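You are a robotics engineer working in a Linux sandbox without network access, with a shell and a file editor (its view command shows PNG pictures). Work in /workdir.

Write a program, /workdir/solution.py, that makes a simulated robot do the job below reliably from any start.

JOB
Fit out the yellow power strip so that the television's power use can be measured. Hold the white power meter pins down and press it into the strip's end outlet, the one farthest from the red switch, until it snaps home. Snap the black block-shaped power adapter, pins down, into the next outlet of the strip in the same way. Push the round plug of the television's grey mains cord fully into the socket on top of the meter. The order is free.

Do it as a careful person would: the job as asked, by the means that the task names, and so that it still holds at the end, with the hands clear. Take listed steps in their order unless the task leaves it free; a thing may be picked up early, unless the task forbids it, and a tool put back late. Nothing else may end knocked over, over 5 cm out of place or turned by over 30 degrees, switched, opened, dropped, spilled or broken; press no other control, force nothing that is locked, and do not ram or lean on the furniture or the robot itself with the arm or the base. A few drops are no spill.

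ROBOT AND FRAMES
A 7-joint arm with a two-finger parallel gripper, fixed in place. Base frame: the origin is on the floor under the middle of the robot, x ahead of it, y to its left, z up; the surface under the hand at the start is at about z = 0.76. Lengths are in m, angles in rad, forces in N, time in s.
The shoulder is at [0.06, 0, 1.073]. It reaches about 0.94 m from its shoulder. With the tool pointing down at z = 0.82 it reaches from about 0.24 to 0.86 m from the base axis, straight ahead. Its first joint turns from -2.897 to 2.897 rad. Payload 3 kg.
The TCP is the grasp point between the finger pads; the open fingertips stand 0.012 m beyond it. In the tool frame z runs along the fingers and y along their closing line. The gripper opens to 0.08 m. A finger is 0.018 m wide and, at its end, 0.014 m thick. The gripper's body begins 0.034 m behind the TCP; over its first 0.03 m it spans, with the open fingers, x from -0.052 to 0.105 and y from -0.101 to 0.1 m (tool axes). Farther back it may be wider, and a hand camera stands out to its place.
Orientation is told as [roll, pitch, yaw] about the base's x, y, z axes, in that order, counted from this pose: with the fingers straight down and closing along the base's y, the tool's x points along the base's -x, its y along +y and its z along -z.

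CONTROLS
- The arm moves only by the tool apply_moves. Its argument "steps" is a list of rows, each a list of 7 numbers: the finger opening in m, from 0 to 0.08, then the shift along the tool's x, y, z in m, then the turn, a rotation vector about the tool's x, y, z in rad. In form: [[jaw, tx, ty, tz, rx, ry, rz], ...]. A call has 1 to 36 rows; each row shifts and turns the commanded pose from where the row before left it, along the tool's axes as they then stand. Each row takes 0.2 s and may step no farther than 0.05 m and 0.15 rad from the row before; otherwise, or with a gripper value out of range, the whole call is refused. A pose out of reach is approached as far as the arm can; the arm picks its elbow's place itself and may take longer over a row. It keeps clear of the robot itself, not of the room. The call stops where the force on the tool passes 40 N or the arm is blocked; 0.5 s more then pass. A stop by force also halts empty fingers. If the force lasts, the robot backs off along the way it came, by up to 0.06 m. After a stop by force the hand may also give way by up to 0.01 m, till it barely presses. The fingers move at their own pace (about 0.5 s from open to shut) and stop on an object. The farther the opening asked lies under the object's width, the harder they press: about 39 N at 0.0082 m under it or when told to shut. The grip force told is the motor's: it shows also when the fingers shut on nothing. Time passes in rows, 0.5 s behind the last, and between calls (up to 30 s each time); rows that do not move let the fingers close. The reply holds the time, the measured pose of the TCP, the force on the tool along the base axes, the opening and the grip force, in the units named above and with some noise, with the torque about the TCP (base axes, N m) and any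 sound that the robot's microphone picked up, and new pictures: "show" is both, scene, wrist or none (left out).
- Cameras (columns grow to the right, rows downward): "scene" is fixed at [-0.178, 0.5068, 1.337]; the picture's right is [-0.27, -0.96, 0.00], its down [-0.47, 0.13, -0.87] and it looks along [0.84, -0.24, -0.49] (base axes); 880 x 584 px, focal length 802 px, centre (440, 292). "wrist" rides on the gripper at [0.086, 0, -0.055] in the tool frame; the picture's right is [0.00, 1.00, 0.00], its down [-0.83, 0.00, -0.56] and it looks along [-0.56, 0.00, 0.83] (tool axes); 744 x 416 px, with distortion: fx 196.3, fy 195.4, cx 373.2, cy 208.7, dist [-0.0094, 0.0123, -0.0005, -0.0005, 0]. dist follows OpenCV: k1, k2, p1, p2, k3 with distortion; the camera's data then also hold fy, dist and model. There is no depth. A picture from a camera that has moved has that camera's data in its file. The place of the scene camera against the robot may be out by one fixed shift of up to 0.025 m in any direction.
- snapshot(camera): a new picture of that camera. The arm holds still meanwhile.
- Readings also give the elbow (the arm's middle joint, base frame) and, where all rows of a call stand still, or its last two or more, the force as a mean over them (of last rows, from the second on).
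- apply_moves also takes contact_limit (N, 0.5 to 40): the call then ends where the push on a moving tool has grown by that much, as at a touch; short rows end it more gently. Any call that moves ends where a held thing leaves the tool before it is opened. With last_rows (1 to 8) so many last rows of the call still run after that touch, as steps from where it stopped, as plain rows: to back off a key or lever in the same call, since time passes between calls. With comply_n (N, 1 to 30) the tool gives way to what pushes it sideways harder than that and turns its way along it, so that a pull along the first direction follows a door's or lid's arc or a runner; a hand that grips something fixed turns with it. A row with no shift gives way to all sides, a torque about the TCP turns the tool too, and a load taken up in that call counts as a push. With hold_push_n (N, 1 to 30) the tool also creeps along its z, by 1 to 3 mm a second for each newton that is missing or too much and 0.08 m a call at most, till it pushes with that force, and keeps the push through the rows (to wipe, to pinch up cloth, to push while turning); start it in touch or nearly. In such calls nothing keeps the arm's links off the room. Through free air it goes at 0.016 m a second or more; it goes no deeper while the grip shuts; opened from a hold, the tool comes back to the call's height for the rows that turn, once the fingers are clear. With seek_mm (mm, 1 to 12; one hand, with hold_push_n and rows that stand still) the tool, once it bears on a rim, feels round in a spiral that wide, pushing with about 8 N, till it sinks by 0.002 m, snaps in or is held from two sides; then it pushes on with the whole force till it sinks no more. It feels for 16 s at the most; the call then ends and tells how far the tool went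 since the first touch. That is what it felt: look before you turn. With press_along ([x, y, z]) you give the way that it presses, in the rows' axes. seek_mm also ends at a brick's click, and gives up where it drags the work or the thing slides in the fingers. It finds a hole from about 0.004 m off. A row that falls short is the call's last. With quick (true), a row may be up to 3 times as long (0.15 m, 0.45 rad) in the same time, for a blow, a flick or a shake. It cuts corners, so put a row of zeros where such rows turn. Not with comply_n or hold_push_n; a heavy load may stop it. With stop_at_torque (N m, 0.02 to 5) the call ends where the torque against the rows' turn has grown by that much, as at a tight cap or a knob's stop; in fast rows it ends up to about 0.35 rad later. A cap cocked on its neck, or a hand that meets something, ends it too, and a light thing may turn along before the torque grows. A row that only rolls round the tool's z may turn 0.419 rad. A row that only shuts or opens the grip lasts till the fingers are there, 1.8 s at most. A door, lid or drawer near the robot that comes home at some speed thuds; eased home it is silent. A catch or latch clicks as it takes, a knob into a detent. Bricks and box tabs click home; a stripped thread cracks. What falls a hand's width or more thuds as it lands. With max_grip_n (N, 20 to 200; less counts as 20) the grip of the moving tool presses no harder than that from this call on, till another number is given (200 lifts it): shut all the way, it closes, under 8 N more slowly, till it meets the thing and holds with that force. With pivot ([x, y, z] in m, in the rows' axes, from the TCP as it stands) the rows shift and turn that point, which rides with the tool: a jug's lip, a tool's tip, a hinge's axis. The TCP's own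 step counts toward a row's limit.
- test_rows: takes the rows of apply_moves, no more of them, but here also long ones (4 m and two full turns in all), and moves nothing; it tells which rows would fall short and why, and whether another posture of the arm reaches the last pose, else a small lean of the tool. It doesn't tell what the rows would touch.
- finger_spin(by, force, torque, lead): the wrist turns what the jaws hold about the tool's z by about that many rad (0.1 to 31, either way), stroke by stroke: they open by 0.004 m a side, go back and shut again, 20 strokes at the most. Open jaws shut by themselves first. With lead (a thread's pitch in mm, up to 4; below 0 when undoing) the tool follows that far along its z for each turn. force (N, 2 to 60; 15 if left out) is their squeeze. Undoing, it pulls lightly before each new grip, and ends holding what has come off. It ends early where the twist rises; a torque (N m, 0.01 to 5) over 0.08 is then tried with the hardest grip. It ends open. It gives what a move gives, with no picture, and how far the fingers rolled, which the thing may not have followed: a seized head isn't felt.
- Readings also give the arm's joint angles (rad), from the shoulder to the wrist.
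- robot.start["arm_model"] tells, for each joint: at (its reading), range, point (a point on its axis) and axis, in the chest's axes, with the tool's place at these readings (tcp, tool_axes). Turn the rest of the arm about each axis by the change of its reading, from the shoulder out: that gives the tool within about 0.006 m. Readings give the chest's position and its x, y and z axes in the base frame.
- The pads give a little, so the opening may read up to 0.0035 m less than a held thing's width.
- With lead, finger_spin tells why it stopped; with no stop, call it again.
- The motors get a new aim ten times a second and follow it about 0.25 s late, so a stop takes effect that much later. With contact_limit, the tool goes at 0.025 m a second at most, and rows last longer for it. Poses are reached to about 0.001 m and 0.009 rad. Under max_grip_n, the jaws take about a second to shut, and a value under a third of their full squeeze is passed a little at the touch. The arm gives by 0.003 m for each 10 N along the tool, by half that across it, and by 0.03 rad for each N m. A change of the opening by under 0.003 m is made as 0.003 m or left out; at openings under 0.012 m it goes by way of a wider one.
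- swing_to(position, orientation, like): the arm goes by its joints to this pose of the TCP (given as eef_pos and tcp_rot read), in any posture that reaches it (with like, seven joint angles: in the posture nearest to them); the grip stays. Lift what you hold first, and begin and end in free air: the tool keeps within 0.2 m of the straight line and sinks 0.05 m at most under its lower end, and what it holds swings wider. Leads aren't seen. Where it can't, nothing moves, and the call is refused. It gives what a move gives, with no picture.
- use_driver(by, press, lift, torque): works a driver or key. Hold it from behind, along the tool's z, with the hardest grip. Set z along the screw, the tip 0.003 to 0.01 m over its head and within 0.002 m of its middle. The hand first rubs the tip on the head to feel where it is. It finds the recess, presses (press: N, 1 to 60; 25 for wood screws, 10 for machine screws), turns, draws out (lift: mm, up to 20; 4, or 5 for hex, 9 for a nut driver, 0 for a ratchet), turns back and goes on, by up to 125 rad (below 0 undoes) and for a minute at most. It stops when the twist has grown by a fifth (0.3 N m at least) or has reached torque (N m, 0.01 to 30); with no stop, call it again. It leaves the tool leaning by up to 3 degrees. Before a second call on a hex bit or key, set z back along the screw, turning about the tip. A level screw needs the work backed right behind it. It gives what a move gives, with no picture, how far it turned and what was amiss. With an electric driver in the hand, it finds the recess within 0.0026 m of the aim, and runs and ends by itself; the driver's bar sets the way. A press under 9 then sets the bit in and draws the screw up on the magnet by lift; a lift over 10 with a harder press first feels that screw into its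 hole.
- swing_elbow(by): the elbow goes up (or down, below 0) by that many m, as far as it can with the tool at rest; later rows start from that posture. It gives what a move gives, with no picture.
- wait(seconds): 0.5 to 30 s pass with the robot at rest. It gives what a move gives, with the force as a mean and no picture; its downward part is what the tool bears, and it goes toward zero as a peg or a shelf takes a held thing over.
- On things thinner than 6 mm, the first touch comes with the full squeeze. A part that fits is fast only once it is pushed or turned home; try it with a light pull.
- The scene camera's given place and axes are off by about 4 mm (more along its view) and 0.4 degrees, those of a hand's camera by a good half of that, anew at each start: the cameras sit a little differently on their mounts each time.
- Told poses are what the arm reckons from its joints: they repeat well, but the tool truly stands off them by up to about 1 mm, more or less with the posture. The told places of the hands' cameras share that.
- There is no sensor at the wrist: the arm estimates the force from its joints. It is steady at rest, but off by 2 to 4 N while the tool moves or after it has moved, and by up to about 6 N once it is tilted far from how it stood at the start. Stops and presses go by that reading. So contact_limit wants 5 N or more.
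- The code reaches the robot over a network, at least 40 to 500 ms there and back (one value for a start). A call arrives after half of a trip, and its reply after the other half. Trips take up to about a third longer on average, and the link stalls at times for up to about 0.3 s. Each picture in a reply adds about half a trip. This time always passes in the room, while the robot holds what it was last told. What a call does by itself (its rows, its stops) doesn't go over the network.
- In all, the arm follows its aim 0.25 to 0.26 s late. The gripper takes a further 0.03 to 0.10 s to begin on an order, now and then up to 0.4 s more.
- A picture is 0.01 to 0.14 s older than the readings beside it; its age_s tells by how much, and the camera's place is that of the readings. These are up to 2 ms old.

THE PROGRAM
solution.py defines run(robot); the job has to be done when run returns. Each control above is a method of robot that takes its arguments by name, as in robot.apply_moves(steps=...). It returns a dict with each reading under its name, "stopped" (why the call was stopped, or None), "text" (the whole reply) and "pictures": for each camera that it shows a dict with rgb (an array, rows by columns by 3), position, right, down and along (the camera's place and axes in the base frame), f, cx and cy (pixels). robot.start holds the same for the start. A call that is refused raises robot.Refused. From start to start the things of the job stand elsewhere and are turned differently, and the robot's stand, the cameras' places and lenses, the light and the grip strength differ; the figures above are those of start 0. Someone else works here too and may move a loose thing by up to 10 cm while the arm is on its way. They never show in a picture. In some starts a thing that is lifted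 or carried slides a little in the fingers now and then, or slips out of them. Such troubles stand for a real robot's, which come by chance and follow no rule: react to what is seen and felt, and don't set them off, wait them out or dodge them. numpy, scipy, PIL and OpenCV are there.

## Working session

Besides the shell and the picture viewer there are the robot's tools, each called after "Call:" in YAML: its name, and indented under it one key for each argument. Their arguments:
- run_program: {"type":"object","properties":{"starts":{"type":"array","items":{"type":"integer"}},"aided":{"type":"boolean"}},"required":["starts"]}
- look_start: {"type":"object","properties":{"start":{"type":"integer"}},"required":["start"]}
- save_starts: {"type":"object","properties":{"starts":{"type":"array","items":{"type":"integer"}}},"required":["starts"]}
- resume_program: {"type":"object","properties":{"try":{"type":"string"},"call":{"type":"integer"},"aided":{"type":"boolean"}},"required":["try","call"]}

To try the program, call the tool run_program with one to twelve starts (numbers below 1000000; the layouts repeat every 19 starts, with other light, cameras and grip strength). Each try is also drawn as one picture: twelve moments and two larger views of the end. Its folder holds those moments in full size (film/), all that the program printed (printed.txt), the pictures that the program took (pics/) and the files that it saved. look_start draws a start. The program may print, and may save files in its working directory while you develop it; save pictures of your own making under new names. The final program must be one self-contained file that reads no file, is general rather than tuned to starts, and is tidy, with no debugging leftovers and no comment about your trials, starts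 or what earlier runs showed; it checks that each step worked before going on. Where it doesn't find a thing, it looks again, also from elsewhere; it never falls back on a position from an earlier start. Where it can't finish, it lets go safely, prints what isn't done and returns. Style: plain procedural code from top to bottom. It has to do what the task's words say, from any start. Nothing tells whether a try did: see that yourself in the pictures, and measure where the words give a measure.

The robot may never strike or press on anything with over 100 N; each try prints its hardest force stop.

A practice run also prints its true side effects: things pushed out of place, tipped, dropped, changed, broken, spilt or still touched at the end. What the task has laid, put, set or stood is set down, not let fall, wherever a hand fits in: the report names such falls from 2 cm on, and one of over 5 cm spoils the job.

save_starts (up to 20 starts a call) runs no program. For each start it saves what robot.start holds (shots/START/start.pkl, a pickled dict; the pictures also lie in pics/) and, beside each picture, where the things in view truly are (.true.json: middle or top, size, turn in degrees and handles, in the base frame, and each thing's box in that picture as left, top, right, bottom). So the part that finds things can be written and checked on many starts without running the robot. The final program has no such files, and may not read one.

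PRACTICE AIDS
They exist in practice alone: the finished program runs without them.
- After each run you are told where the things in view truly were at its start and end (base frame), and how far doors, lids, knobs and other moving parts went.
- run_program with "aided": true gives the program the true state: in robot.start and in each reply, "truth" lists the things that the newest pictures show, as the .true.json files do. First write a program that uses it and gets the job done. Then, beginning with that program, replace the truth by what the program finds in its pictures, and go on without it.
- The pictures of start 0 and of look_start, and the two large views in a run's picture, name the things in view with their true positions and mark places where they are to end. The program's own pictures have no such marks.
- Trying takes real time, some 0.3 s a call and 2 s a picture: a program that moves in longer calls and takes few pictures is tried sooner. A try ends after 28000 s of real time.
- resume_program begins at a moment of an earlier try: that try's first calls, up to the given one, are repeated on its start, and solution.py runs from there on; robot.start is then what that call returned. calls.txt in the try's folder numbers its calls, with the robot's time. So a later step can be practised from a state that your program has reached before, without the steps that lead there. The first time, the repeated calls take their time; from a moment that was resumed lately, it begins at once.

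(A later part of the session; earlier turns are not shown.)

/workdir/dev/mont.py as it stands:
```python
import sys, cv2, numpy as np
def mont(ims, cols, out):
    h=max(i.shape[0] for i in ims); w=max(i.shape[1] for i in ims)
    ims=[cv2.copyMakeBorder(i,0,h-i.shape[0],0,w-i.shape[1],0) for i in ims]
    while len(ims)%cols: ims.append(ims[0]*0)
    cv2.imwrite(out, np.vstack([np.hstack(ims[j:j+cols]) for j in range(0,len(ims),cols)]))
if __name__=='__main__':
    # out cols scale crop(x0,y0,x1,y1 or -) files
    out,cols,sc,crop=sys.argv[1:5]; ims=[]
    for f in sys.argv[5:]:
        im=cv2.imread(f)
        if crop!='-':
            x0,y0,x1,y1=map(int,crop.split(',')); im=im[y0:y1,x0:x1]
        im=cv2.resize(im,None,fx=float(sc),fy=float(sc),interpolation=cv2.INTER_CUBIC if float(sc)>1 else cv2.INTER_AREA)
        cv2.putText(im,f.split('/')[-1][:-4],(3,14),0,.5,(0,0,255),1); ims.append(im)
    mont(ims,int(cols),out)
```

View /workdir/start0/pics/000_scene.png

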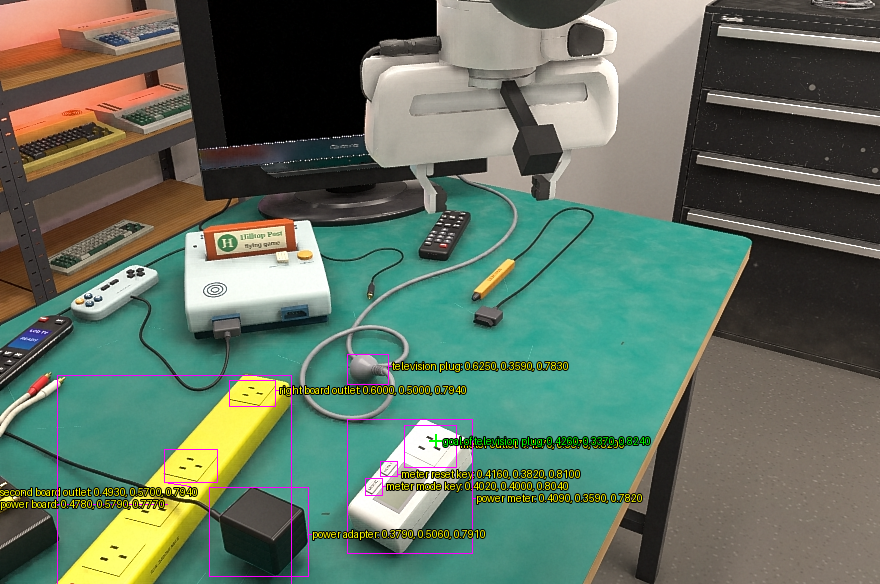

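View /workdir/start0/pics/000_wrist.png

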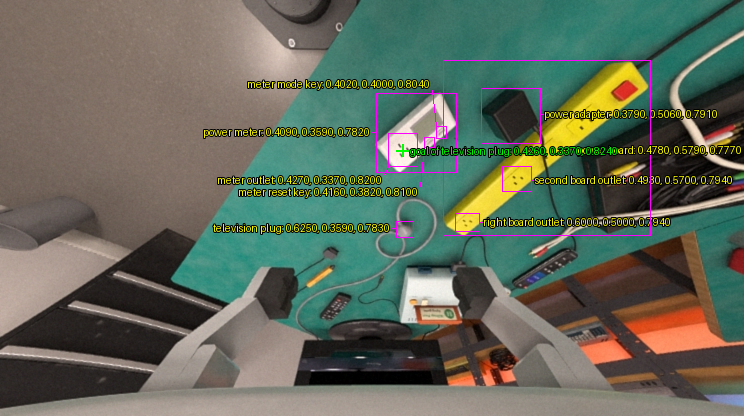

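```bash
cd /workdir; python3 - <<'E'
import json,glob,pickle,numpy as np
t=json.load(open('shots/0/pics/000_scene.true.json')) if glob.glob('shots/0/pics/000_scene.true.json') else None
print(glob.glob('shots/0/pics/*'))
print(json.dumps(t)[:3000])
for n in list(range(22))+[40,1001]:
    T={}
    for f in glob.glob(f'shots/{n}/pics/*.true.json'):
        t=json.load(open(f))
        if isinstance(t,dict): t=t.get('things',t)
        for x in t: T[x['name']]=x
    s=pickle.load(open(f'shots/{n}/start.pkl','rb'))
    def f(k):
        x=T.get(k); 
        return 'none' if not x else '%s y%s t%s'%(np.round(x['centre'],3),x.get('yaw'),x.get('tilt'))
    print(n,'B',f('power board'),'A',f('power adapter'),'M',f('power meter'),'P',f('television plug'),'H',np.round(s['eef_pos'],2),np.round(np.degrees(s['tcp_rot'])))
E
ls runs/*/pics | head -150
```

```text
['shots/0/pics/000_wrist.true.json', 'shots/0/pics/000_scene.png', 'shots/0/pics/000_wrist.json', 'shots/0/pics/000_scene.json', 'shots/0/pics/000_scene.true.json', 'shots/0/pics/000_wrist.png']
{"time_s": 0.0, "things": [{"name": "second board outlet", "centre": [0.493, 0.57, 0.794], "size": [0.038, 0.038, 0.003], "yaw": -33.0, "tilt": 0, "foot_top_z": [0.792, 0.795], "box": [164, 449, 217, 482]}, {"name": "right board outlet", "centre": [0.6, 0.5, 0.794], "size": [0.038, 0.038, 0.003], "yaw": -33.0, "tilt": 0, "foot_top_z": [0.792, 0.795], "box": [229, 380, 275, 406]}, {"name": "television plug", "centre": [0.625, 0.359, 0.783], "size": [0.037, 0.037, 0.066], "yaw": 152.0, "tilt": 66, "foot_top_z": [0.747, 0.82], "box": [347, 354, 388, 384]}, {"name": "meter outlet", "centre": [0.427, 0.337, 0.82], "size": [0.038, 0.038, 0.003], "yaw": -52.0, "tilt": 14, "foot_top_z": [0.813, 0.826], "box": [404, 425, 456, 467]}, {"name":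 "meter reset key", "centre": [0.416, 0.382, 0.81], "moves": "slides", "axis": [0.15, -0.19, -0.97], "now": -0.0, "shut_open": [0.0, 0.001], "box": [380, 461, 397, 476]}, {"name": "meter mode key", "centre": [0.402, 0.4, 0.804], "moves": "slides", "axis": [0.15, -0.19, -0.97], "now": -0.0, "shut_open": [0.0, 0.001], "box": [365, 478, 382, 495]}, {"name": "power meter", "centre": [0.409, 0.359, 0.782], "size": [0.127, 0.06, 0.059], "yaw": -52.0, "tilt": 14, "foot_top_z": [0.738, 0.826], "box": [347, 419, 472, 553]}, {"name": "power adapter", "centre": [0.379, 0.506, 0.791], "size": [0.048, 0.064, 0.062], "yaw": -45.0, "tilt": 0, "foot_top_z": [0.76, 0.822], "box": [209, 487, 308, 576]}, {"name": "power board", "centre": [0.478, 0.579, 0.777], "size": [0.36, 0.062, 0.034], "yaw": -33.0, "tilt": 0, "foot_top_z": [0.76, 0.794], "box": [57, 375, 291, 584]}]}
0 B [0.478 0.579 0.777] y-33.0 t0 A [0.379 0.506 0.791] y-45.0 t0 M [0.409 0.359 0.782] y-52.0 t14 P [0.625 0.359 0.783] y152.0 t66 H [0.41 0.29 1.1 ] [ 0. -0. -0.]
1 B none A none M [0.409 0.359 0.782] y-52.0 t14 P [0.587 0.216 0.786] y-72.0 t52 H [0.49 0.21 1.12] [0. 0. 0.]
2 B [0.549 0.579 0.777] y-33.0 t0 A [0.45  0.506 0.791] y-45.0 t0 M [0.48  0.359 0.782] y-52.0 t14 P [0.629 0.297 0.793] y-51.0 t0 H [0.33 0.36 1.09] [0. 0. 0.]
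3 B none A [0.379 0.506 0.791] y-45.0 t0 M [0.409 0.359 0.782] y-52.0 t14 P [0.774 0.25  0.793] y108.0 t0 H [0.39 0.25 1.11] [ 0. -0. -0.]
4 B [0.549 0.579 0.777] y-33.0 t0 A [0.45  0.506 0.791] y-45.0 t0 M [0.48  0.359 0.782] y-52.0 t14 P [0.636 0.24  0.784] y-172.0 t63 H [0.37 0.32 1.06] [0. 0. 0.]
5 B none A none M [0.445 0.394 0.782] y-52.0 t14 P [0.695 0.335 0.794] y168.0 t14 H [0.45 0.13 1.05] [0. 0. 0.]
6 B [0.443 0.544 0.777] y-33.0 t0 A [0.343 0.471 0.791] y-45.0 t0 M [0.374 0.323 0.782] y-52.0 t14 P [0.54  0.331 0.783] y62.0 t67 H [0.29 0.48 1.05] [0. 0. 0.]
7 B none A [0.379 0.506 0.791] y-45.0 t0 M [0.409 0.359 0.782] y-52.0 t14 P [0.601 0.347 0.783] y63.0 t67 H [0.13 0.49 1.12] [0. 0. 0.]
8 B none A none M [0.409 0.359 0.782] y-52.0 t14 P [0.745 0.271 0.793] y78.0 t0 H [0.36 0.13 1.06] [-0. -0.  0.]
9 B none A none M none P [0.664 0.383 0.793] y-105.0 t0 H [0.54 0.04 1.14] [0. 0. 0.]
10 B none A [0.344 0.471 0.791] y-45.0 t0 M [0.378 0.323 0.782] y-50.0 t14 P [0.474 0.344 0.793] y-153.0 t0 H [0.04 0.41 1.07] [0. 0. 0.]
11 B none A [0.379 0.506 0.791] y-45.0 t0 M [0.409 0.359 0.782] y-52.0 t14 P [0.497 0.233 0.793] y-105.0 t0 H [0.33 0.29 1.11] [-0.  0.  0.]
12 B [0.479 0.579 0.777] y-33.0 t0 A [0.379 0.506 0.791] y-45.0 t0 M [0.409 0.359 0.782] y-52.0 t14 P [0.507 0.196 0.793] y96.0 t1 H [0.25 0.45 1.05] [ 0.  0. -0.]
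13 B [0.478 0.579 0.777] y-33.0 t0 A [0.379 0.506 0.791] y-45.0 t0 M [0.409 0.359 0.782] y-52.0 t14 P [0.533 0.294 0.786] y165.0 t56 H [0.46 0.29 1.06] [0. 0. 0.]
14 B none A [0.414 0.542 0.791] y-45.0 t0 M [0.445 0.394 0.782] y-52.0 t14 P [0.675 0.225 0.793] y122.0 t0 H [0.37 0.32 1.08] [0. 0. 0.]
15 B none A none M none P [0.456 0.128 0.793] y58.0 t0 H [ 0.41 -0.05  1.13] [0. 0. 0.]
16 B none A [0.379 0.436 0.791] y-45.0 t0 M [0.417 0.293 0.782] y-49.0 t14 P [0.508 0.326 0.793] y-162.0 t0 H [0.2  0.43 1.12] [0. 0. 0.]
17 B [0.479 0.508 0.777] y-33.0 t0 A [0.379 0.436 0.791] y-45.0 t0 M [0.409 0.288 0.782] y-52.0 t14 P [0.508 0.087 0.789] y-91.0 t42 H [0.29 0.48 1.13] [0. 0. 0.]
18 B none A none M none P [0.548 0.289 0.793] y141.0 t0 H [0.4  0.01 1.11] [0. 0. 0.]
19 B none A none M [0.409 0.359 0.782] y-52.0 t14 P [0.625 0.359 0.783] y152.0 t66 H [0.46 0.12 1.03] [0. 0. 0.]
20 B none A none M none P [0.587 0.216 0.786] y-72.0 t52 H [ 0.51 -0.    1.09] [0. 0. 0.]
21 B none A [0.45  0.506 0.791] y-45.0 t0 M [0.48  0.359 0.782] y-52.0 t14 P [0.629 0.297 0.793] y-51.0 t0 H [0.36 0.32 1.1 ] [-0.  0.  0.]
40 B none A [0.45  0.506 0.791] y-45.0 t0 M [0.48  0.359 0.782] y-52.0 t14 P [0.629 0.297 0.793] y-51.0 t0 H [0.38 0.25 1.12] [0. 0. 0.]
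1001 B none A [0.379 0.506 0.791] y-45.0 t0 M [0.409 0.359 0.782] y-52.0 t14 P [0.533 0.294 0.786] y165.0 t56 H [0.13 0.53 1.09] [0. 0. 0.]
runs/002_start0/pics:
000_scene.json
000_scene.png
000_wrist.json
000_wrist.png
001_scene.json
001_scene.png
001_wrist.json
001_wrist.png
002_scene.json
002_scene.png
002_wrist.json
002_wrist.png
003_wrist.json
003_wrist.png
004_wrist.json
004_wrist.png
005_wrist.json
005_wrist.png
007_wrist.json
007_wrist.png
008_wrist.json
008_wrist.png
009_wrist.json
009_wrist.png
011_wrist.json
011_wrist.png
015_wrist.json
015_wrist.png
017_wrist.json
017_wrist.png
018_wrist.json
018_wrist.png
020_scene.json
020_scene.png
020_wrist.json
020_wrist.png

runs/003_start0/pics:
000_scene.json
000_scene.png
000_wrist.json
000_wrist.png
002_wrist.json
002_wrist.png
004_wrist.json
004_wrist.png
006_wrist.json
006_wrist.png
007_scene.json
007_scene.png
007_wrist.json
007_wrist.png
008_scene.json
008_scene.png
008_wrist.json
008_wrist.png
010_scene.json
010_scene.png
010_wrist.json
010_wrist.png
012_scene.json
012_scene.png
012_wrist.json
012_wrist.png

runs/004_start0/pics:
015_scene.json
015_scene.png
015_wrist.json
015_wrist.png
018_scene.json
018_scene.png
018_wrist.json
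018_wrist.png
019_scene.json
019_scene.png
019_wrist.json
019_wrist.png
021_scene.json
021_scene.png
021_wrist.json
021_wrist.png

runs/005_start0/pics:
024_scene.json
024_scene.png
024_wrist.json
024_wrist.png
026_wrist.json
026_wrist.png
028_wrist.json
028_wrist.png
029_wrist.json
029_wrist.png
030_wrist.json
030_wrist.png
033_scene.json
033_scene.png
034_scene.json
034_scene.png
036_wrist.json
036_wrist.png
037_scene.json
037_scene.png
037_wrist.json
037_wrist.png
039_scene.json
039_scene.png
039_wrist.json
039_wrist.png
040_scene.json
040_scene.png
040_wrist.json
040_wrist.png
045_scene.json
045_scene.png
045_wrist.json
045_wrist.png

runs/007_start2/pics:
000_scene.json
000_scene.png
000_wrist.json
000_wrist.png
002_wrist.json
002_wrist.png
005_wrist.json
005_wrist.png
010_wrist.json
010_wrist.png
013_wrist.json
013_wrist.png
015_scene.json
015_scene.png
015_wrist.json
015_wrist.png
016_scene.json
016_scene.png
016_wrist.json
016_wrist.png
017_scene.json
017_scene.png
017_wrist.json
017_wrist.png
018_scene.json
018_scene.png
018_wrist.json
018_wrist.png
019_scene.json
```

```bash
cd /workdir; python3 dev/mont.py v/a.png 3 0.66 - runs/002_start0/pics/0*_wrist.png; python3 dev/mont.py v/b.png 4 0.5 - shots/{0,1,2,3,4,5,6,7,8,9,10,11,12,13,14,15,16,17,18}/pics/000_scene.png; python3 - <<'E'
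import pickle
s=pickle.load(open('/workdir/shots/0/start.pkl','rb'))
print(s['text']); print(s['arm_model'])
E
```

```text
time_s: 0.0
eef_pos: [0.4084, 0.2884, 1.0955]
tcp_rot: [0.002, -0.002, -0.002]
force: [0.0, 0.0, 0.0]
torque: [0.0, 0.0, 0.0]
opening: 0.0799
grasp_force: 0.2
joint angles: [0.668, -0.307, 0.019, 2.339, 0.007, 1.108, 0.686]
elbow: [0.046, -0.0091, 1.3989]
chest position: [0.0, 0.0001, 1.0731]
chest axes: [[1.0, 0.0004, 0.0], [-0.0004, 1.0, 0.0], [0.0, 0.0, 1.0]]
{'at': [0.66933, -0.30735, 0.01972, 2.33839, 0.00768, 1.10828, 0.68609], 'range': [[-2.86234, 2.86234], [-1.72788, 1.72788], [-2.86234, 2.86234], [0.10472, 3.03687], [-2.86234, 2.86234], [-0.57596, 3.12414], [-3.64774, 2.07694]], 'point': [[0.06, 0.0, 0.0], [0.06, 0.0, 0.0], [-0.015, -0.0593, 0.3012], [0.0457, -0.0093, 0.3261], [0.3401, 0.2321, 0.2295], [0.3401, 0.2321, 0.2295], [0.4084, 0.2879, 0.1227]], 'axis': [[0.0, 0.0, 1.0], [-0.6204, 0.7843, 0.0], [-0.2373, -0.1877, 0.9531], [-0.6351, 0.7724, -0.006], [0.6937, 0.5669, -0.4442], [-0.6324, 0.7746, 0.0008], [0.0011, 0.002, -1.0]], 'slides': [False, False, False, False, False, False, False], 'tcp': [0.4085, 0.2881, 0.0227], 'tool_axes': [[-1.0, 0.0014, -0.0011], [0.0014, 1.0, 0.002], [0.0011, 0.002, -1.0]]}
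```

View /workdir/v/a.png

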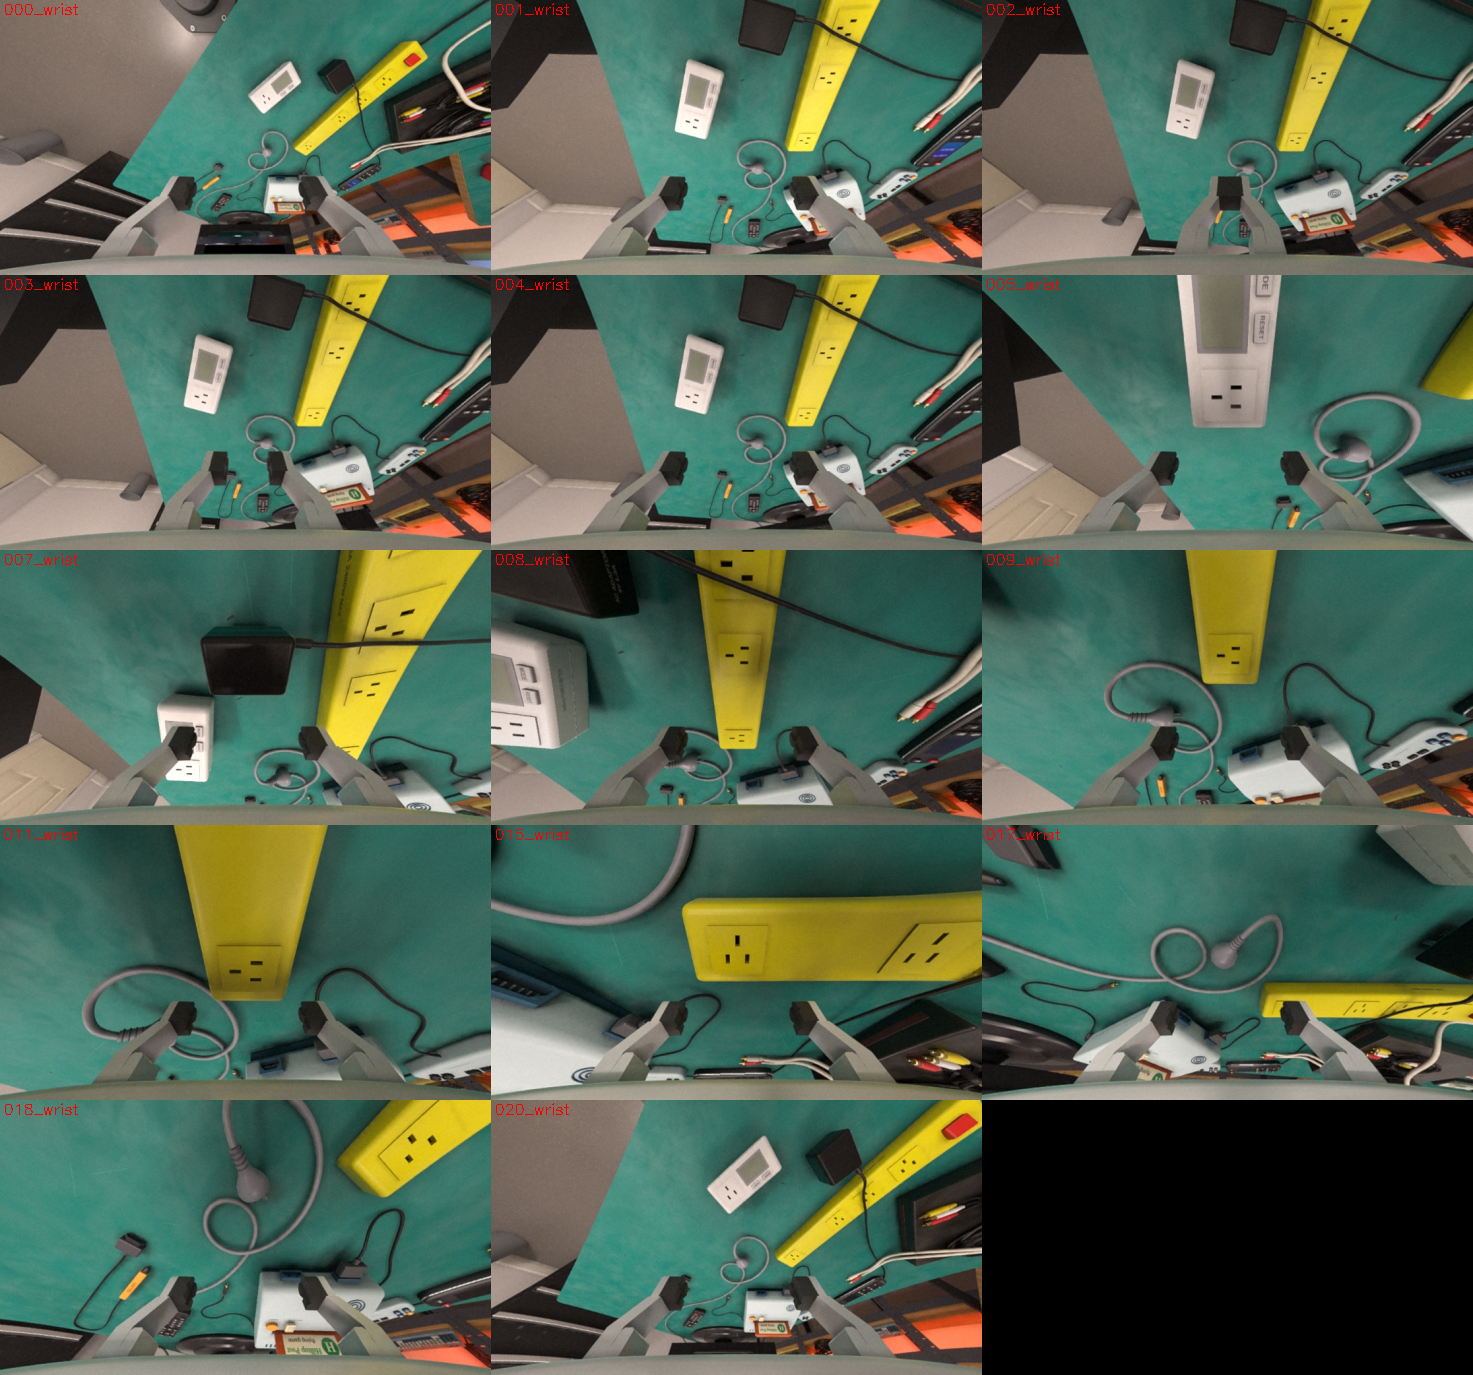

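View /workdir/v/b.png

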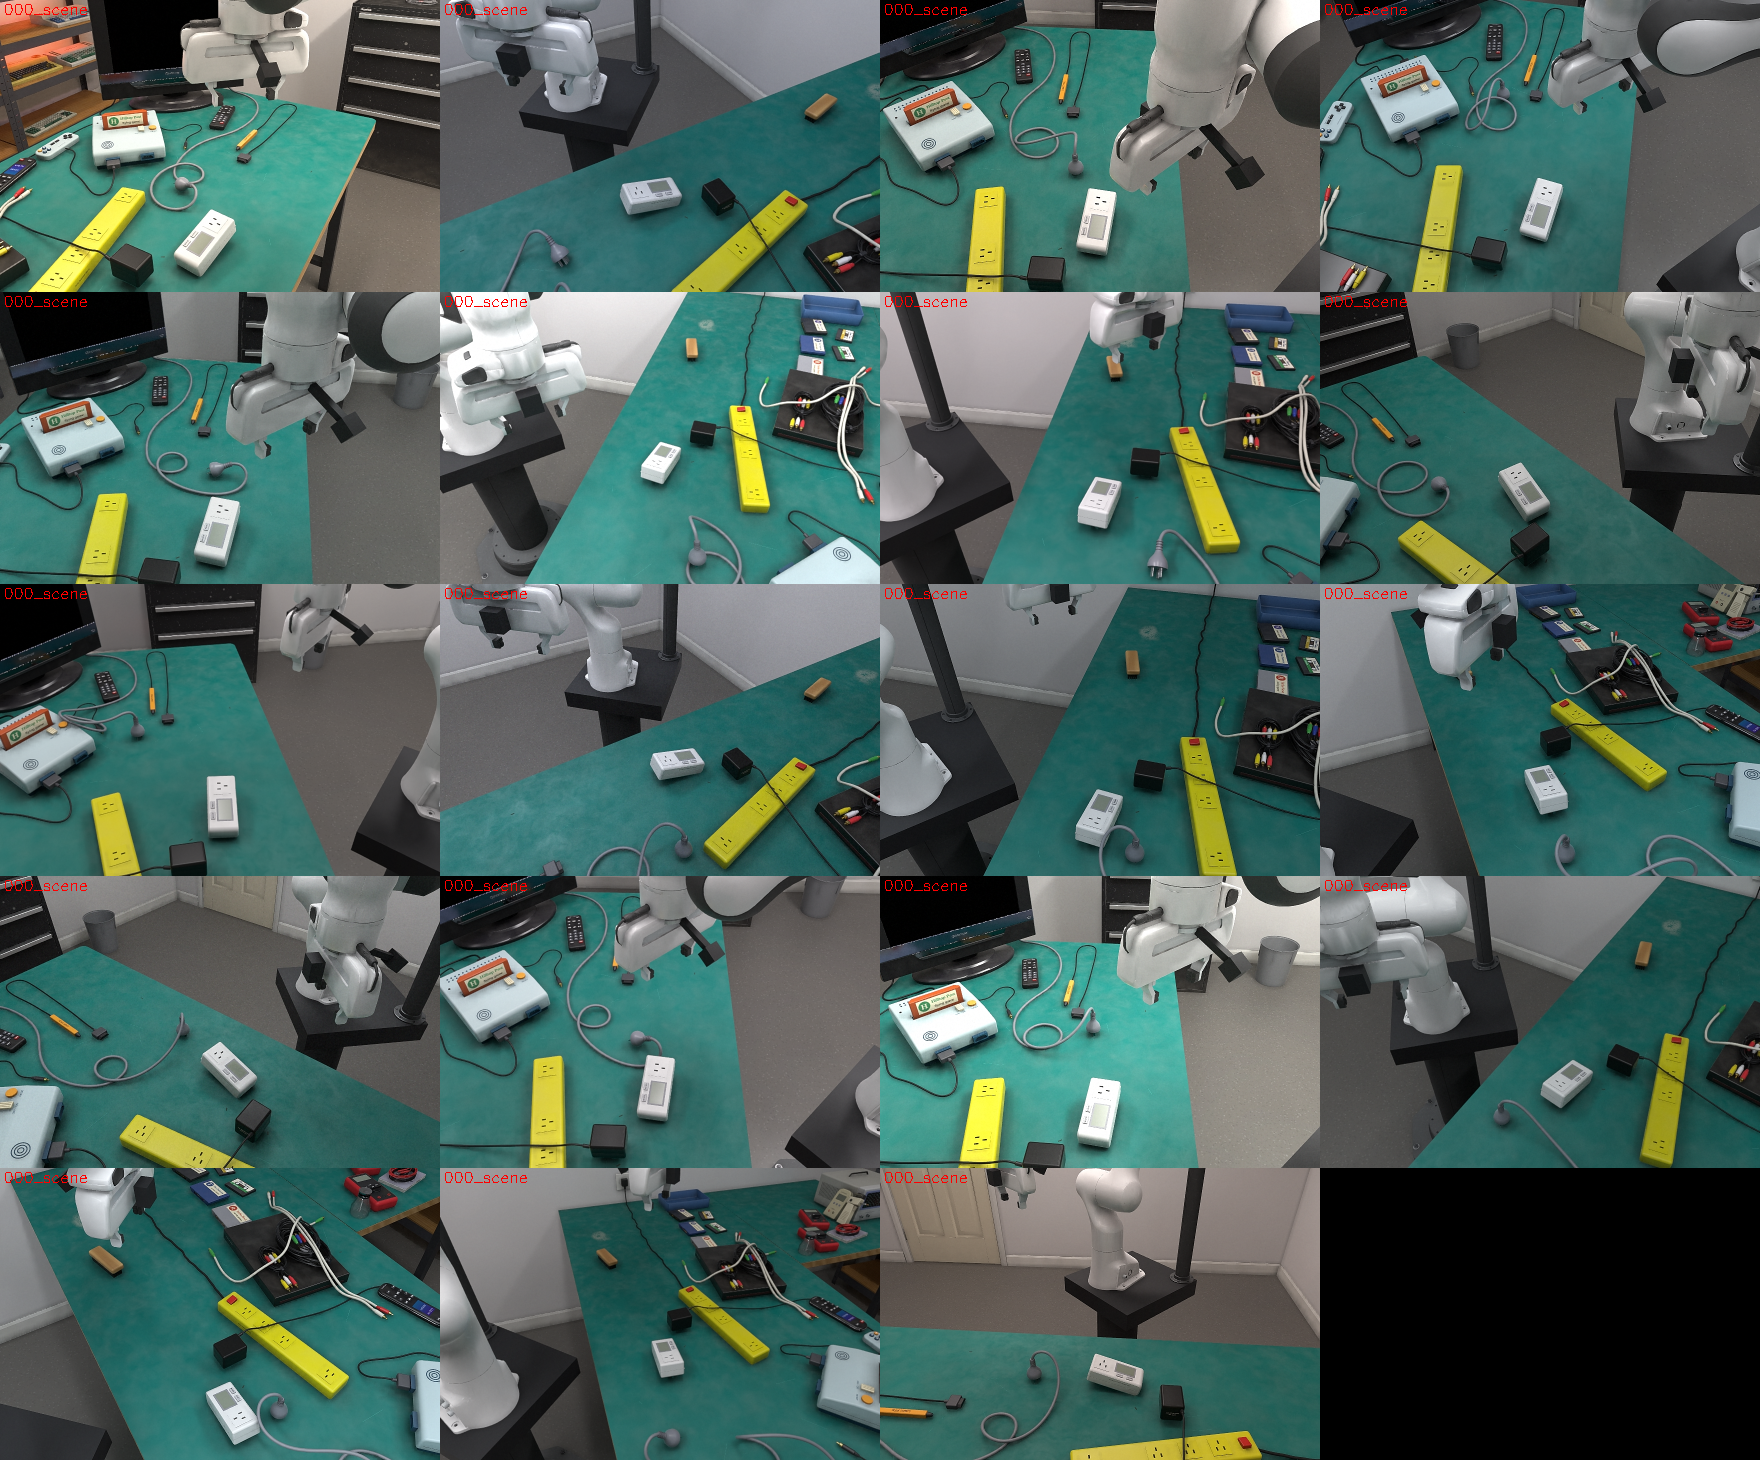

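```bash
cd /workdir; ls runs/00[789]*/pics/*wrist.png runs/01*/pics/*wrist.png | wc -l; python3 dev/mont.py v/a.png 4 1.3 200,60,560,330 runs/007_start2/pics/0*_wrist.png runs/011_start2/pics/0*_wrist.png; cat dev/e5.py; grep -v '^   *err' runs/007_start2/printed.txt | cut -c1-150 | head -40
```

```text
41
def run(robot):
    init(robot,0.08)
    pl=np.array([0.629,0.297,0.776])
    go([0.55,0.28,1.0],tool(0),tag='via')
    for yaw in (60,20):
      for th,d in ((0,0.06),(30,0.05)):
        R=rz(yaw)@ry(-th)@DOWN
        h=rz(yaw)[:,0]
        go(pl+[0,0,0.16]+h*0.0,R,tag='hi',show='wrist' if th==0 else 'none',still=2)
    R=tool(40)
    go(pl+[0,0,0.16],R,tag='hi')
    for yaw in (40,100):
        R=rz(yaw)@ry(-30)@DOWN; h=rz(yaw)[:,0]
        go(pl+[0,0,0.16]-h*0.0,R,tag='hi')
        go(pl+[0,0,0.10]-h*0.02,R,tag='mid',show='wrist',still=2)
    R=tool(130)
    go(pl+[0,0,0.16],R,tag='hi')
    go(pl+[0,0,0.11],R,jaw=0.04,tag='over',show='both',still=2)
    go(pl+[0,0,0.06],R,tag='down1',show='both',still=2)
    go(pl+[0,0,0.042],R,tag='down2',show='both',still=2)
    still(4,jaw=0.0,tag='grip',show='both')
    go(pl+[0,0,0.09],R,tag='lift',show='both',still=2)
    print(truth('television plug'))
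    save()
via t 2.5 p [0.5498, 0.2801, 1.0] rot [0.  0.2 0. ] F [-0.3, 0.2, -0.3] T [-0.05, 0.04, -0.09] op 0.0799 0.0 stop None
hi t 5.8 p [0.6291, 0.2976, 0.9362] rot [ 0.  -0.4 59.8] F [-0.1, -0.3, 0.5] T [0.13, 0.18, -0.08] op 0.0799 0.1 stop None
hi t 7.6 p [0.6295, 0.2963, 0.936] rot [ -0.3 -29.6  60.4] F [1.0, -0.1, 1.6] T [-0.1, 0.2, -0.04] op 0.0799 0.0 stop None
hi t 10.0 p [0.6293, 0.2966, 0.9367] rot [ 0.2 -0.1 19.8] F [0.1, -1.8, -0.8] T [0.16, 0.29, 0.03] op 0.0799 0.1 stop None
hi t 11.8 p [0.6283, 0.2971, 0.9354] rot [  0.  -29.9  20.2] F [-1.9, 0.4, 0.2] T [-0.02, 0.07, -0.01] op 0.0799 0.0 stop None
hi t 13.3 p [0.6294, 0.296, 0.9363] rot [ 0.2  0.  40. ] F [0.9, 0.1, -0.5] T [0.15, 0.22, -0.12] op 0.0799 0.1 stop None
hi t 14.8 p [0.6292, 0.2977, 0.9357] rot [ -0.3 -30.1  39.9] F [-0.7, -0.1, 0.2] T [0.01, 0.15, 0.07] op 0.0799 0.0 stop None
mid t 16.2 p [0.6137, 0.2843, 0.8764] rot [  0.2 -30.   39.7] F [-0.5, -1.0, 0.6] T [0.04, -0.04, 0.01] op 0.0799 0.1 stop None
hi t 18.4 p [0.628, 0.2977, 0.9356] rot [  0.1 -29.9 100.5] F [1.9, 0.0, 0.1] T [-0.01, 0.12, 0.24] op 0.0799 0.1 stop None
mid t 19.7 p [0.6335, 0.2771, 0.8762] rot [  0.  -30.   99.9] F [0.3, -0.4, 1.9] T [-0.04, -0.14, 0.25] op 0.0799 0.1 stop None
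hi t 21.5 p [0.6289, 0.2964, 0.9355] rot [  0.    0.  129.8] F [1.8, -0.9, -1.4] T [0.16, 0.47, -0.13] op 0.0799 0.1 stop None
over t 22.9 p [0.6281, 0.2974, 0.8863] rot [  0.1   0.  129.9] F [-0.4, -0.2, -1.5] T [0.12, 0.16, -0.03] op 0.0399 0.1 stop None
down1 t 24.3 p [0.6299, 0.2973, 0.8357] rot [ -0.1   0.  130.4] F [1.5, -0.4, -1.0] T [-0.09, 0.25, -0.07] op 0.0399 0.1 stop None
down2 t 25.5 p [0.6282, 0.297, 0.8186] rot [ -0.1   0.  129.9] F [-0.8, -1.1, -0.6] T [0.01, 0.25, -0.03] op 0.0399 0.2 stop None
grip t 27.1 p [0.6283, 0.2971, 0.8182] rot [ -0.1   0.  129.9] F [0.2, -0.1, 0.7] T [-0.1, 0.33, -0.05] op 0.0106 32.5 stop None
lift t 28.6 p [0.6292, 0.2964, 0.866] rot [  0.    0.  129.9] F [-1.5, 1.1, -0.2] T [-0.15, 0.19, -0.09] op 0.0106 32.1 stop None
{'name': 'television plug', 'centre': [0.63, 0.296, 0.841], 'size': [0.037, 0.037, 0.066], 'yaw': -51.0, 'tilt': 0, 'foot_top_z': [0.808, 0.874]}
```

View /workdir/v/a.png

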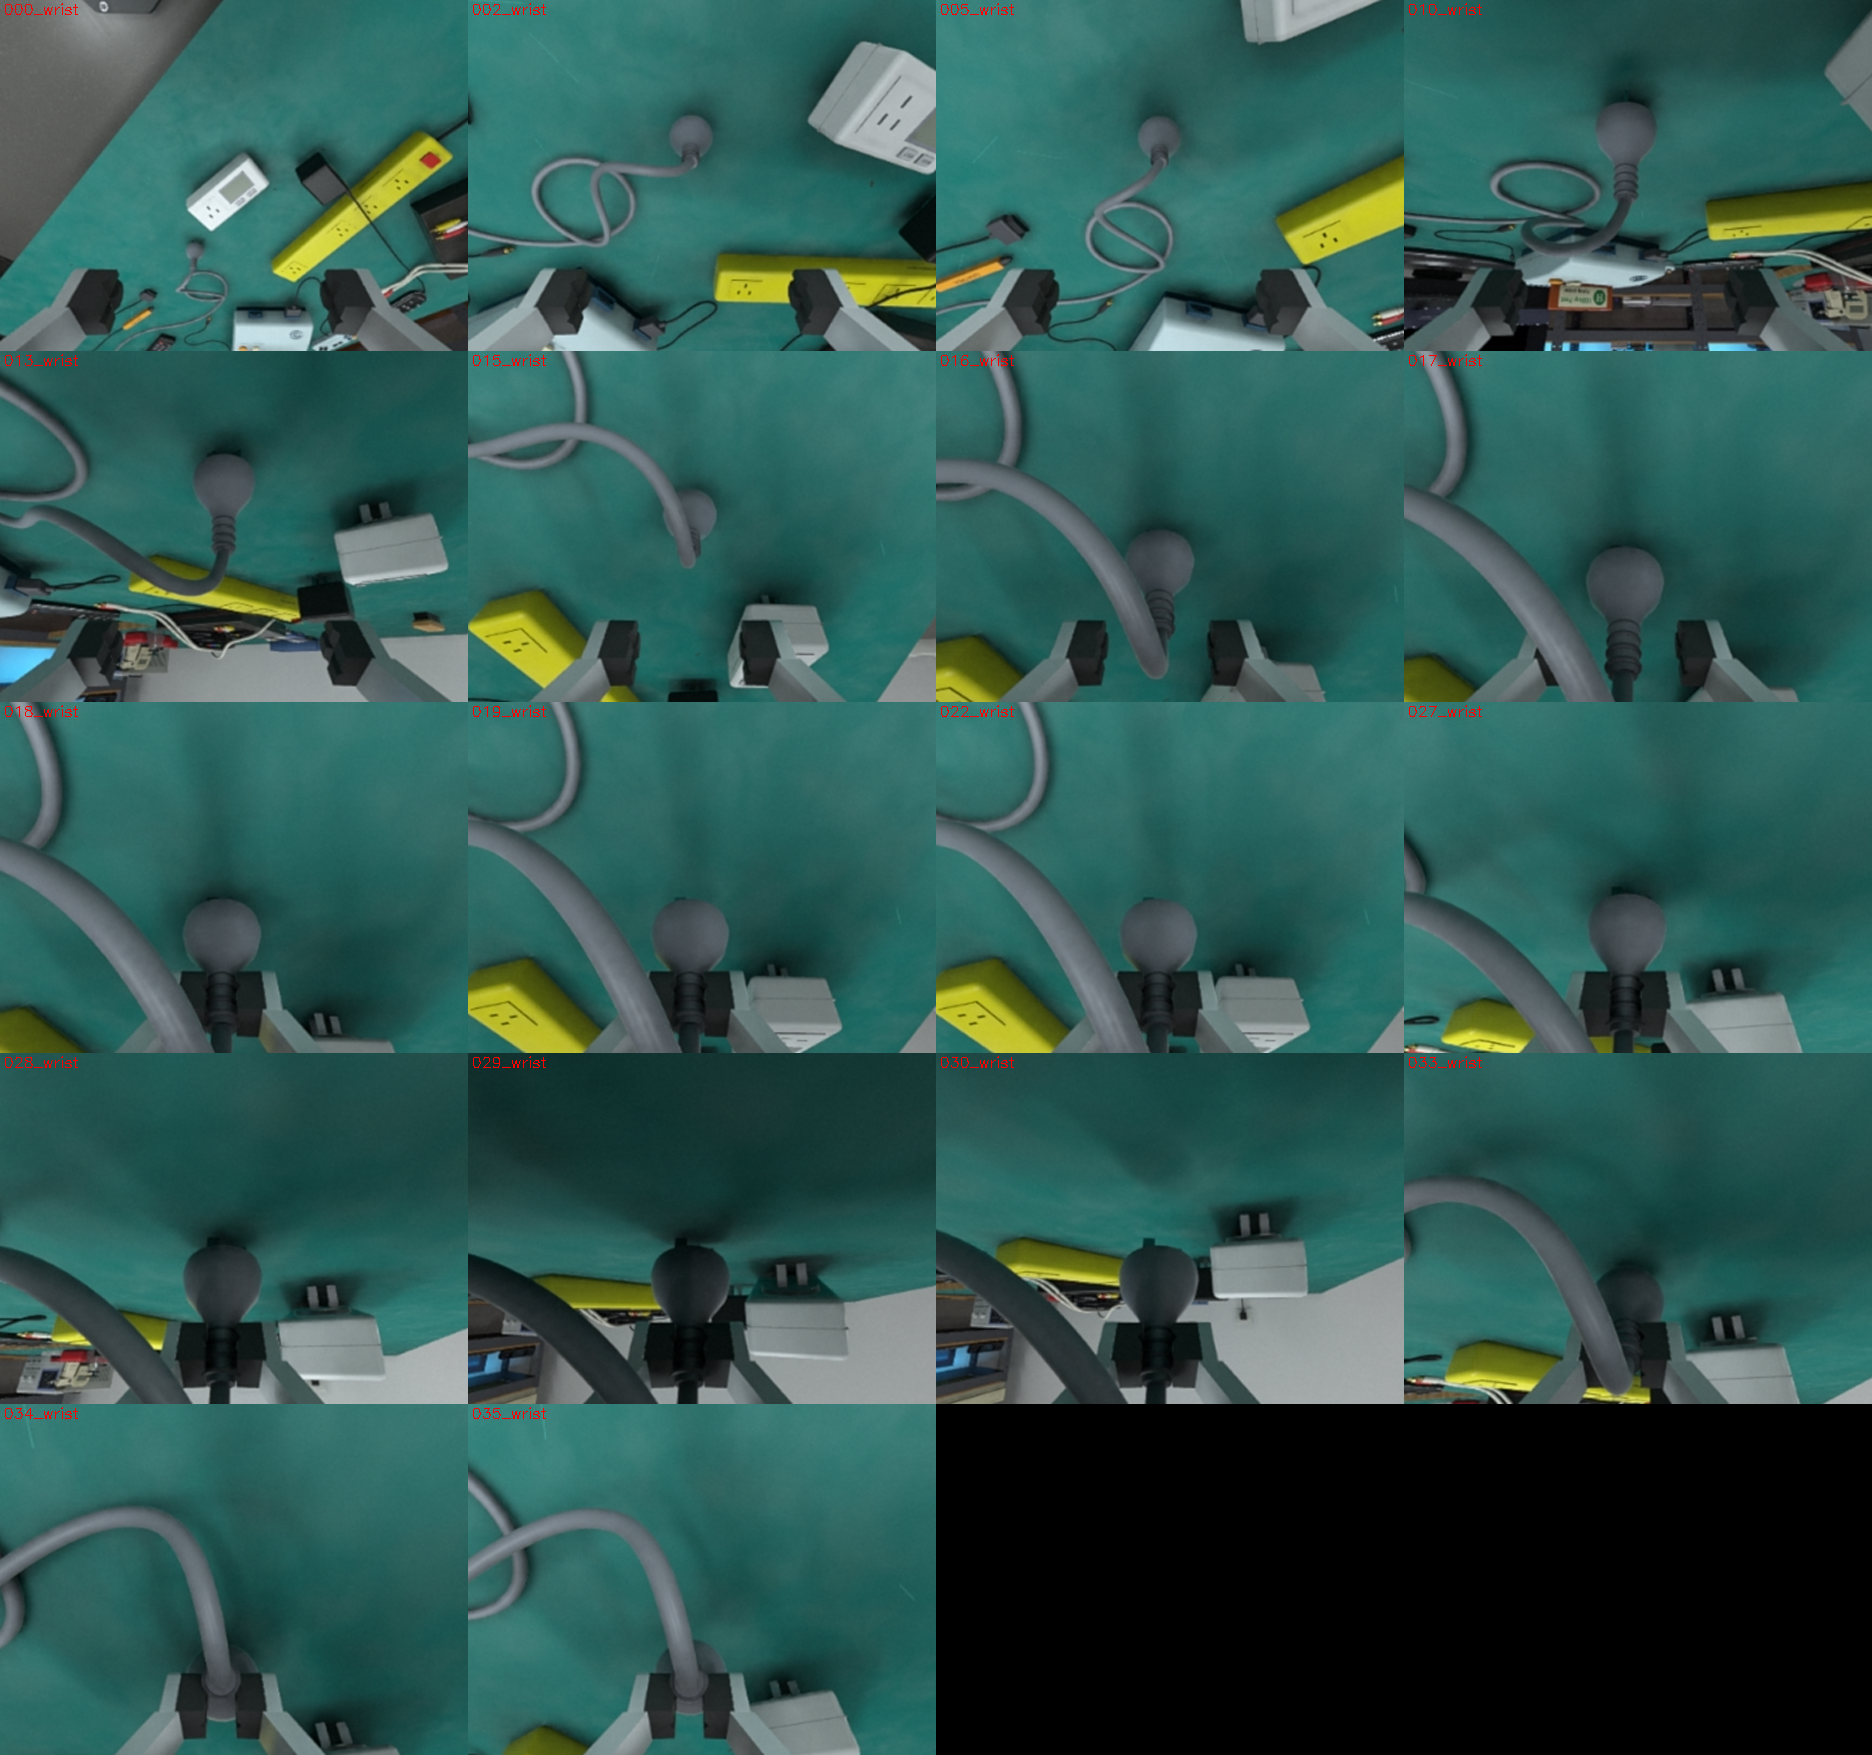

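```bash
mkdir -p /workdir/src; cd /workdir; cat > src/a_head.py <<'E'
"""Plug the adapter and the power meter into the strip, and the television into the meter.

Poses are 4x4 matrices, lengths are in metres and angles in degrees unless a name says otherwise.
The frame of each of the three things lies in its face, amid its pins, with the pins along -z;
a socket's frame lies in its plate. A thing is home when its frame meets its socket's.
"""
from types import SimpleNamespace

import cv2
import numpy as np
from scipy.optimize import least_squares
from scipy.spatial.transform import Rotation

E
cat > src/b_geom.py <<'E'
# ---------------------------------------------------------------- geometry

def frame(position=(0, 0, 0), axes=np.eye(3)):
    pose = np.eye(4)
    pose[:3, :3], pose[:3, 3] = axes, position
    return pose


def shift(x=0.0, y=0.0, z=0.0):
    return frame((x, y, z))


def turn(axis, degrees):
    return frame(axes=Rotation.from_euler(axis, degrees, degrees=True).as_matrix())


def nudge(step):
    """The pose of a shift followed by a rotation vector."""
    return frame(step[:3], cv2.Rodrigues(np.asarray(step[3:], float))[0])


def step_between(a, b):
    """The shift and rotation vector, in the axes of a, that lead from a to b."""
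    change = inv(a) @ b
    return np.r_[change[:3, 3], Rotation.from_matrix(change[:3, :3]).as_rotvec()]


def gap(a, b):
    """The distance and the angle between two poses."""
    step = step_between(a, b)
    return norm(step[:3]), np.degrees(norm(step[3:]))


def place(pose, points):
    return np.asarray(points) @ pose[:3, :3].T + pose[:3, 3]


def heading(vector):
    return np.degrees(np.arctan2(vector[1], vector[0]))


def tilt_of(pose):
    """The angle between a pose's z axis and the vertical."""
    return np.degrees(np.arccos(np.clip(pose[2, 2], -1, 1)))


def wrap(degrees):
    return (degrees + 180) % 360 - 180


def block(low, high, radius=0.0):
    """Points whose hull is a box with rounded edges."""
    low, high = np.array(low) + radius, np.array(high) - radius
    octant = np.array([(i, j, 3 - i - j) for i in range(4) for j in range(4 - i)], float)
    octant *= radius / norm(octant, axis=1, keepdims=True)
    signs = [np.array([x, y, z]) for x in (-1, 1) for y in (-1, 1) for z in (-1, 1)]
    return np.unique(np.vstack([np.where(s > 0, high, low) + s * octant for s in signs]), axis=0)


def lathe(profile):
    """Points of a body turned about z, from (radius, height) pairs."""
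    angles = np.radians(np.arange(0, 360, 12))
    return np.array([(r * np.cos(a), r * np.sin(a), z) for r, z in profile for a in angles])


E
cat > dev/lib.py <<'E'
import sys, pickle, glob, os, time
sys.path.insert(0,'/workdir/dev')
from mont import mont
import numpy as np
np.set_printoptions(precision=4, suppress=True, linewidth=170)
def source(): return ''.join(open(f).read() for f in sorted(glob.glob('/workdir/src/*.py')))
def load(run): return pickle.load(open(glob.glob('/workdir/runs/%03d_*/log.pkl'%run)[0],'rb'))
E
cd dev; python3 t3.py | tail -5; cd ..; python3 - <<'E'
import pickle
for run in ('002_start0','003_start0','004_start0','005_start0','007_start2'):
    L=pickle.load(open(f'/workdir/runs/{run}/log.pkl','rb'))
    print(run,[(i,t) for i,(t,r) in enumerate(L) if 'wrist' in r.get('pictures',{})])
E
python3 dev/mont.py v/a.png 3 0.8 - runs/00[345]_start0/pics/0*_wrist.png
```

```text
end 3 0.98 [623.6051  98.8777]
told t [-1.5704  2.7276  0.3585] r [ 0.0273  0.2436 -0.0094] [  0.6011   0.4992   0.8013 -32.9419] [128.1824 115.0296 251.4418   7.015    6.      14.0244] rms 0.10397462836887629
[('over', 0, 0.17), ('over', 1, 0.18), ('adapter', 1, 0.25), ('o2', 0, 0.26), ('o2', 1, 0.17), ('o1h', 0, 0.16), ('o1b', 0, 0.12), ('o1b', 1, 0.18), ('plug', 1, 0.13), ('plug', 0, 0.08), ('end', 1, 0.23), ('end', 3, 0.14)]
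eef t [ -1.2705 -25.0384  41.623 ] r [0.0455 0.2117 0.022 ] [  0.6003   0.4995   0.7517 -32.9638] [128.133   -1.8105 250.9485   7.0193   6.      14.0218] rms 0.21218443396182346
[('over', 0, 0.14), ('over', 1, 0.14), ('adapter', 1, 0.11), ('o2', 0, 0.28), ('o2', 1, 0.42), ('o1h', 0, 0.47), ('o1b', 0, 0.2), ('o1b', 1, 0.14), ('plug', 1, 0.66), ('plug', 0, 0.24), ('end', 1, 0.34), ('end', 3, 0.24)]
002_start0 [(0, 'start'), (1, 'over'), (2, 'shut'), (3, '30'), (4, '80'), (5, 'meter'), (6, 'adapter'), (7, 'o2'), (8, 'o1h'), (9, 'o1'), (12, 'o1b'), (14, 'plug'), (15, 'plug'), (16, 'end')]
003_start0 [(0, 'start'), (2, 'a_side'), (4, 'a_over'), (5, 'a_down'), (6, 'a_grip'), (7, 'a_lift'), (9, 'a_show'), (11, 'a_hover')]
004_start0 [(0, 'start'), (3, 'seek'), (4, 'push'), (6, 'up')]
005_start0 [(0, 'start'), (2, 'over'), (3, 'down'), (4, 'grip'), (5, 'lift'), (10, 'hover'), (11, 'low'), (13, 'seek'), (14, 'push'), (18, 'up')]
007_start2 [(0, 'start'), (2, 'hi'), (4, 'hi'), (8, 'mid'), (10, 'mid'), (12, 'over'), (13, 'down1'), (14, 'down2'), (15, 'grip'), (16, 'lift')]
```

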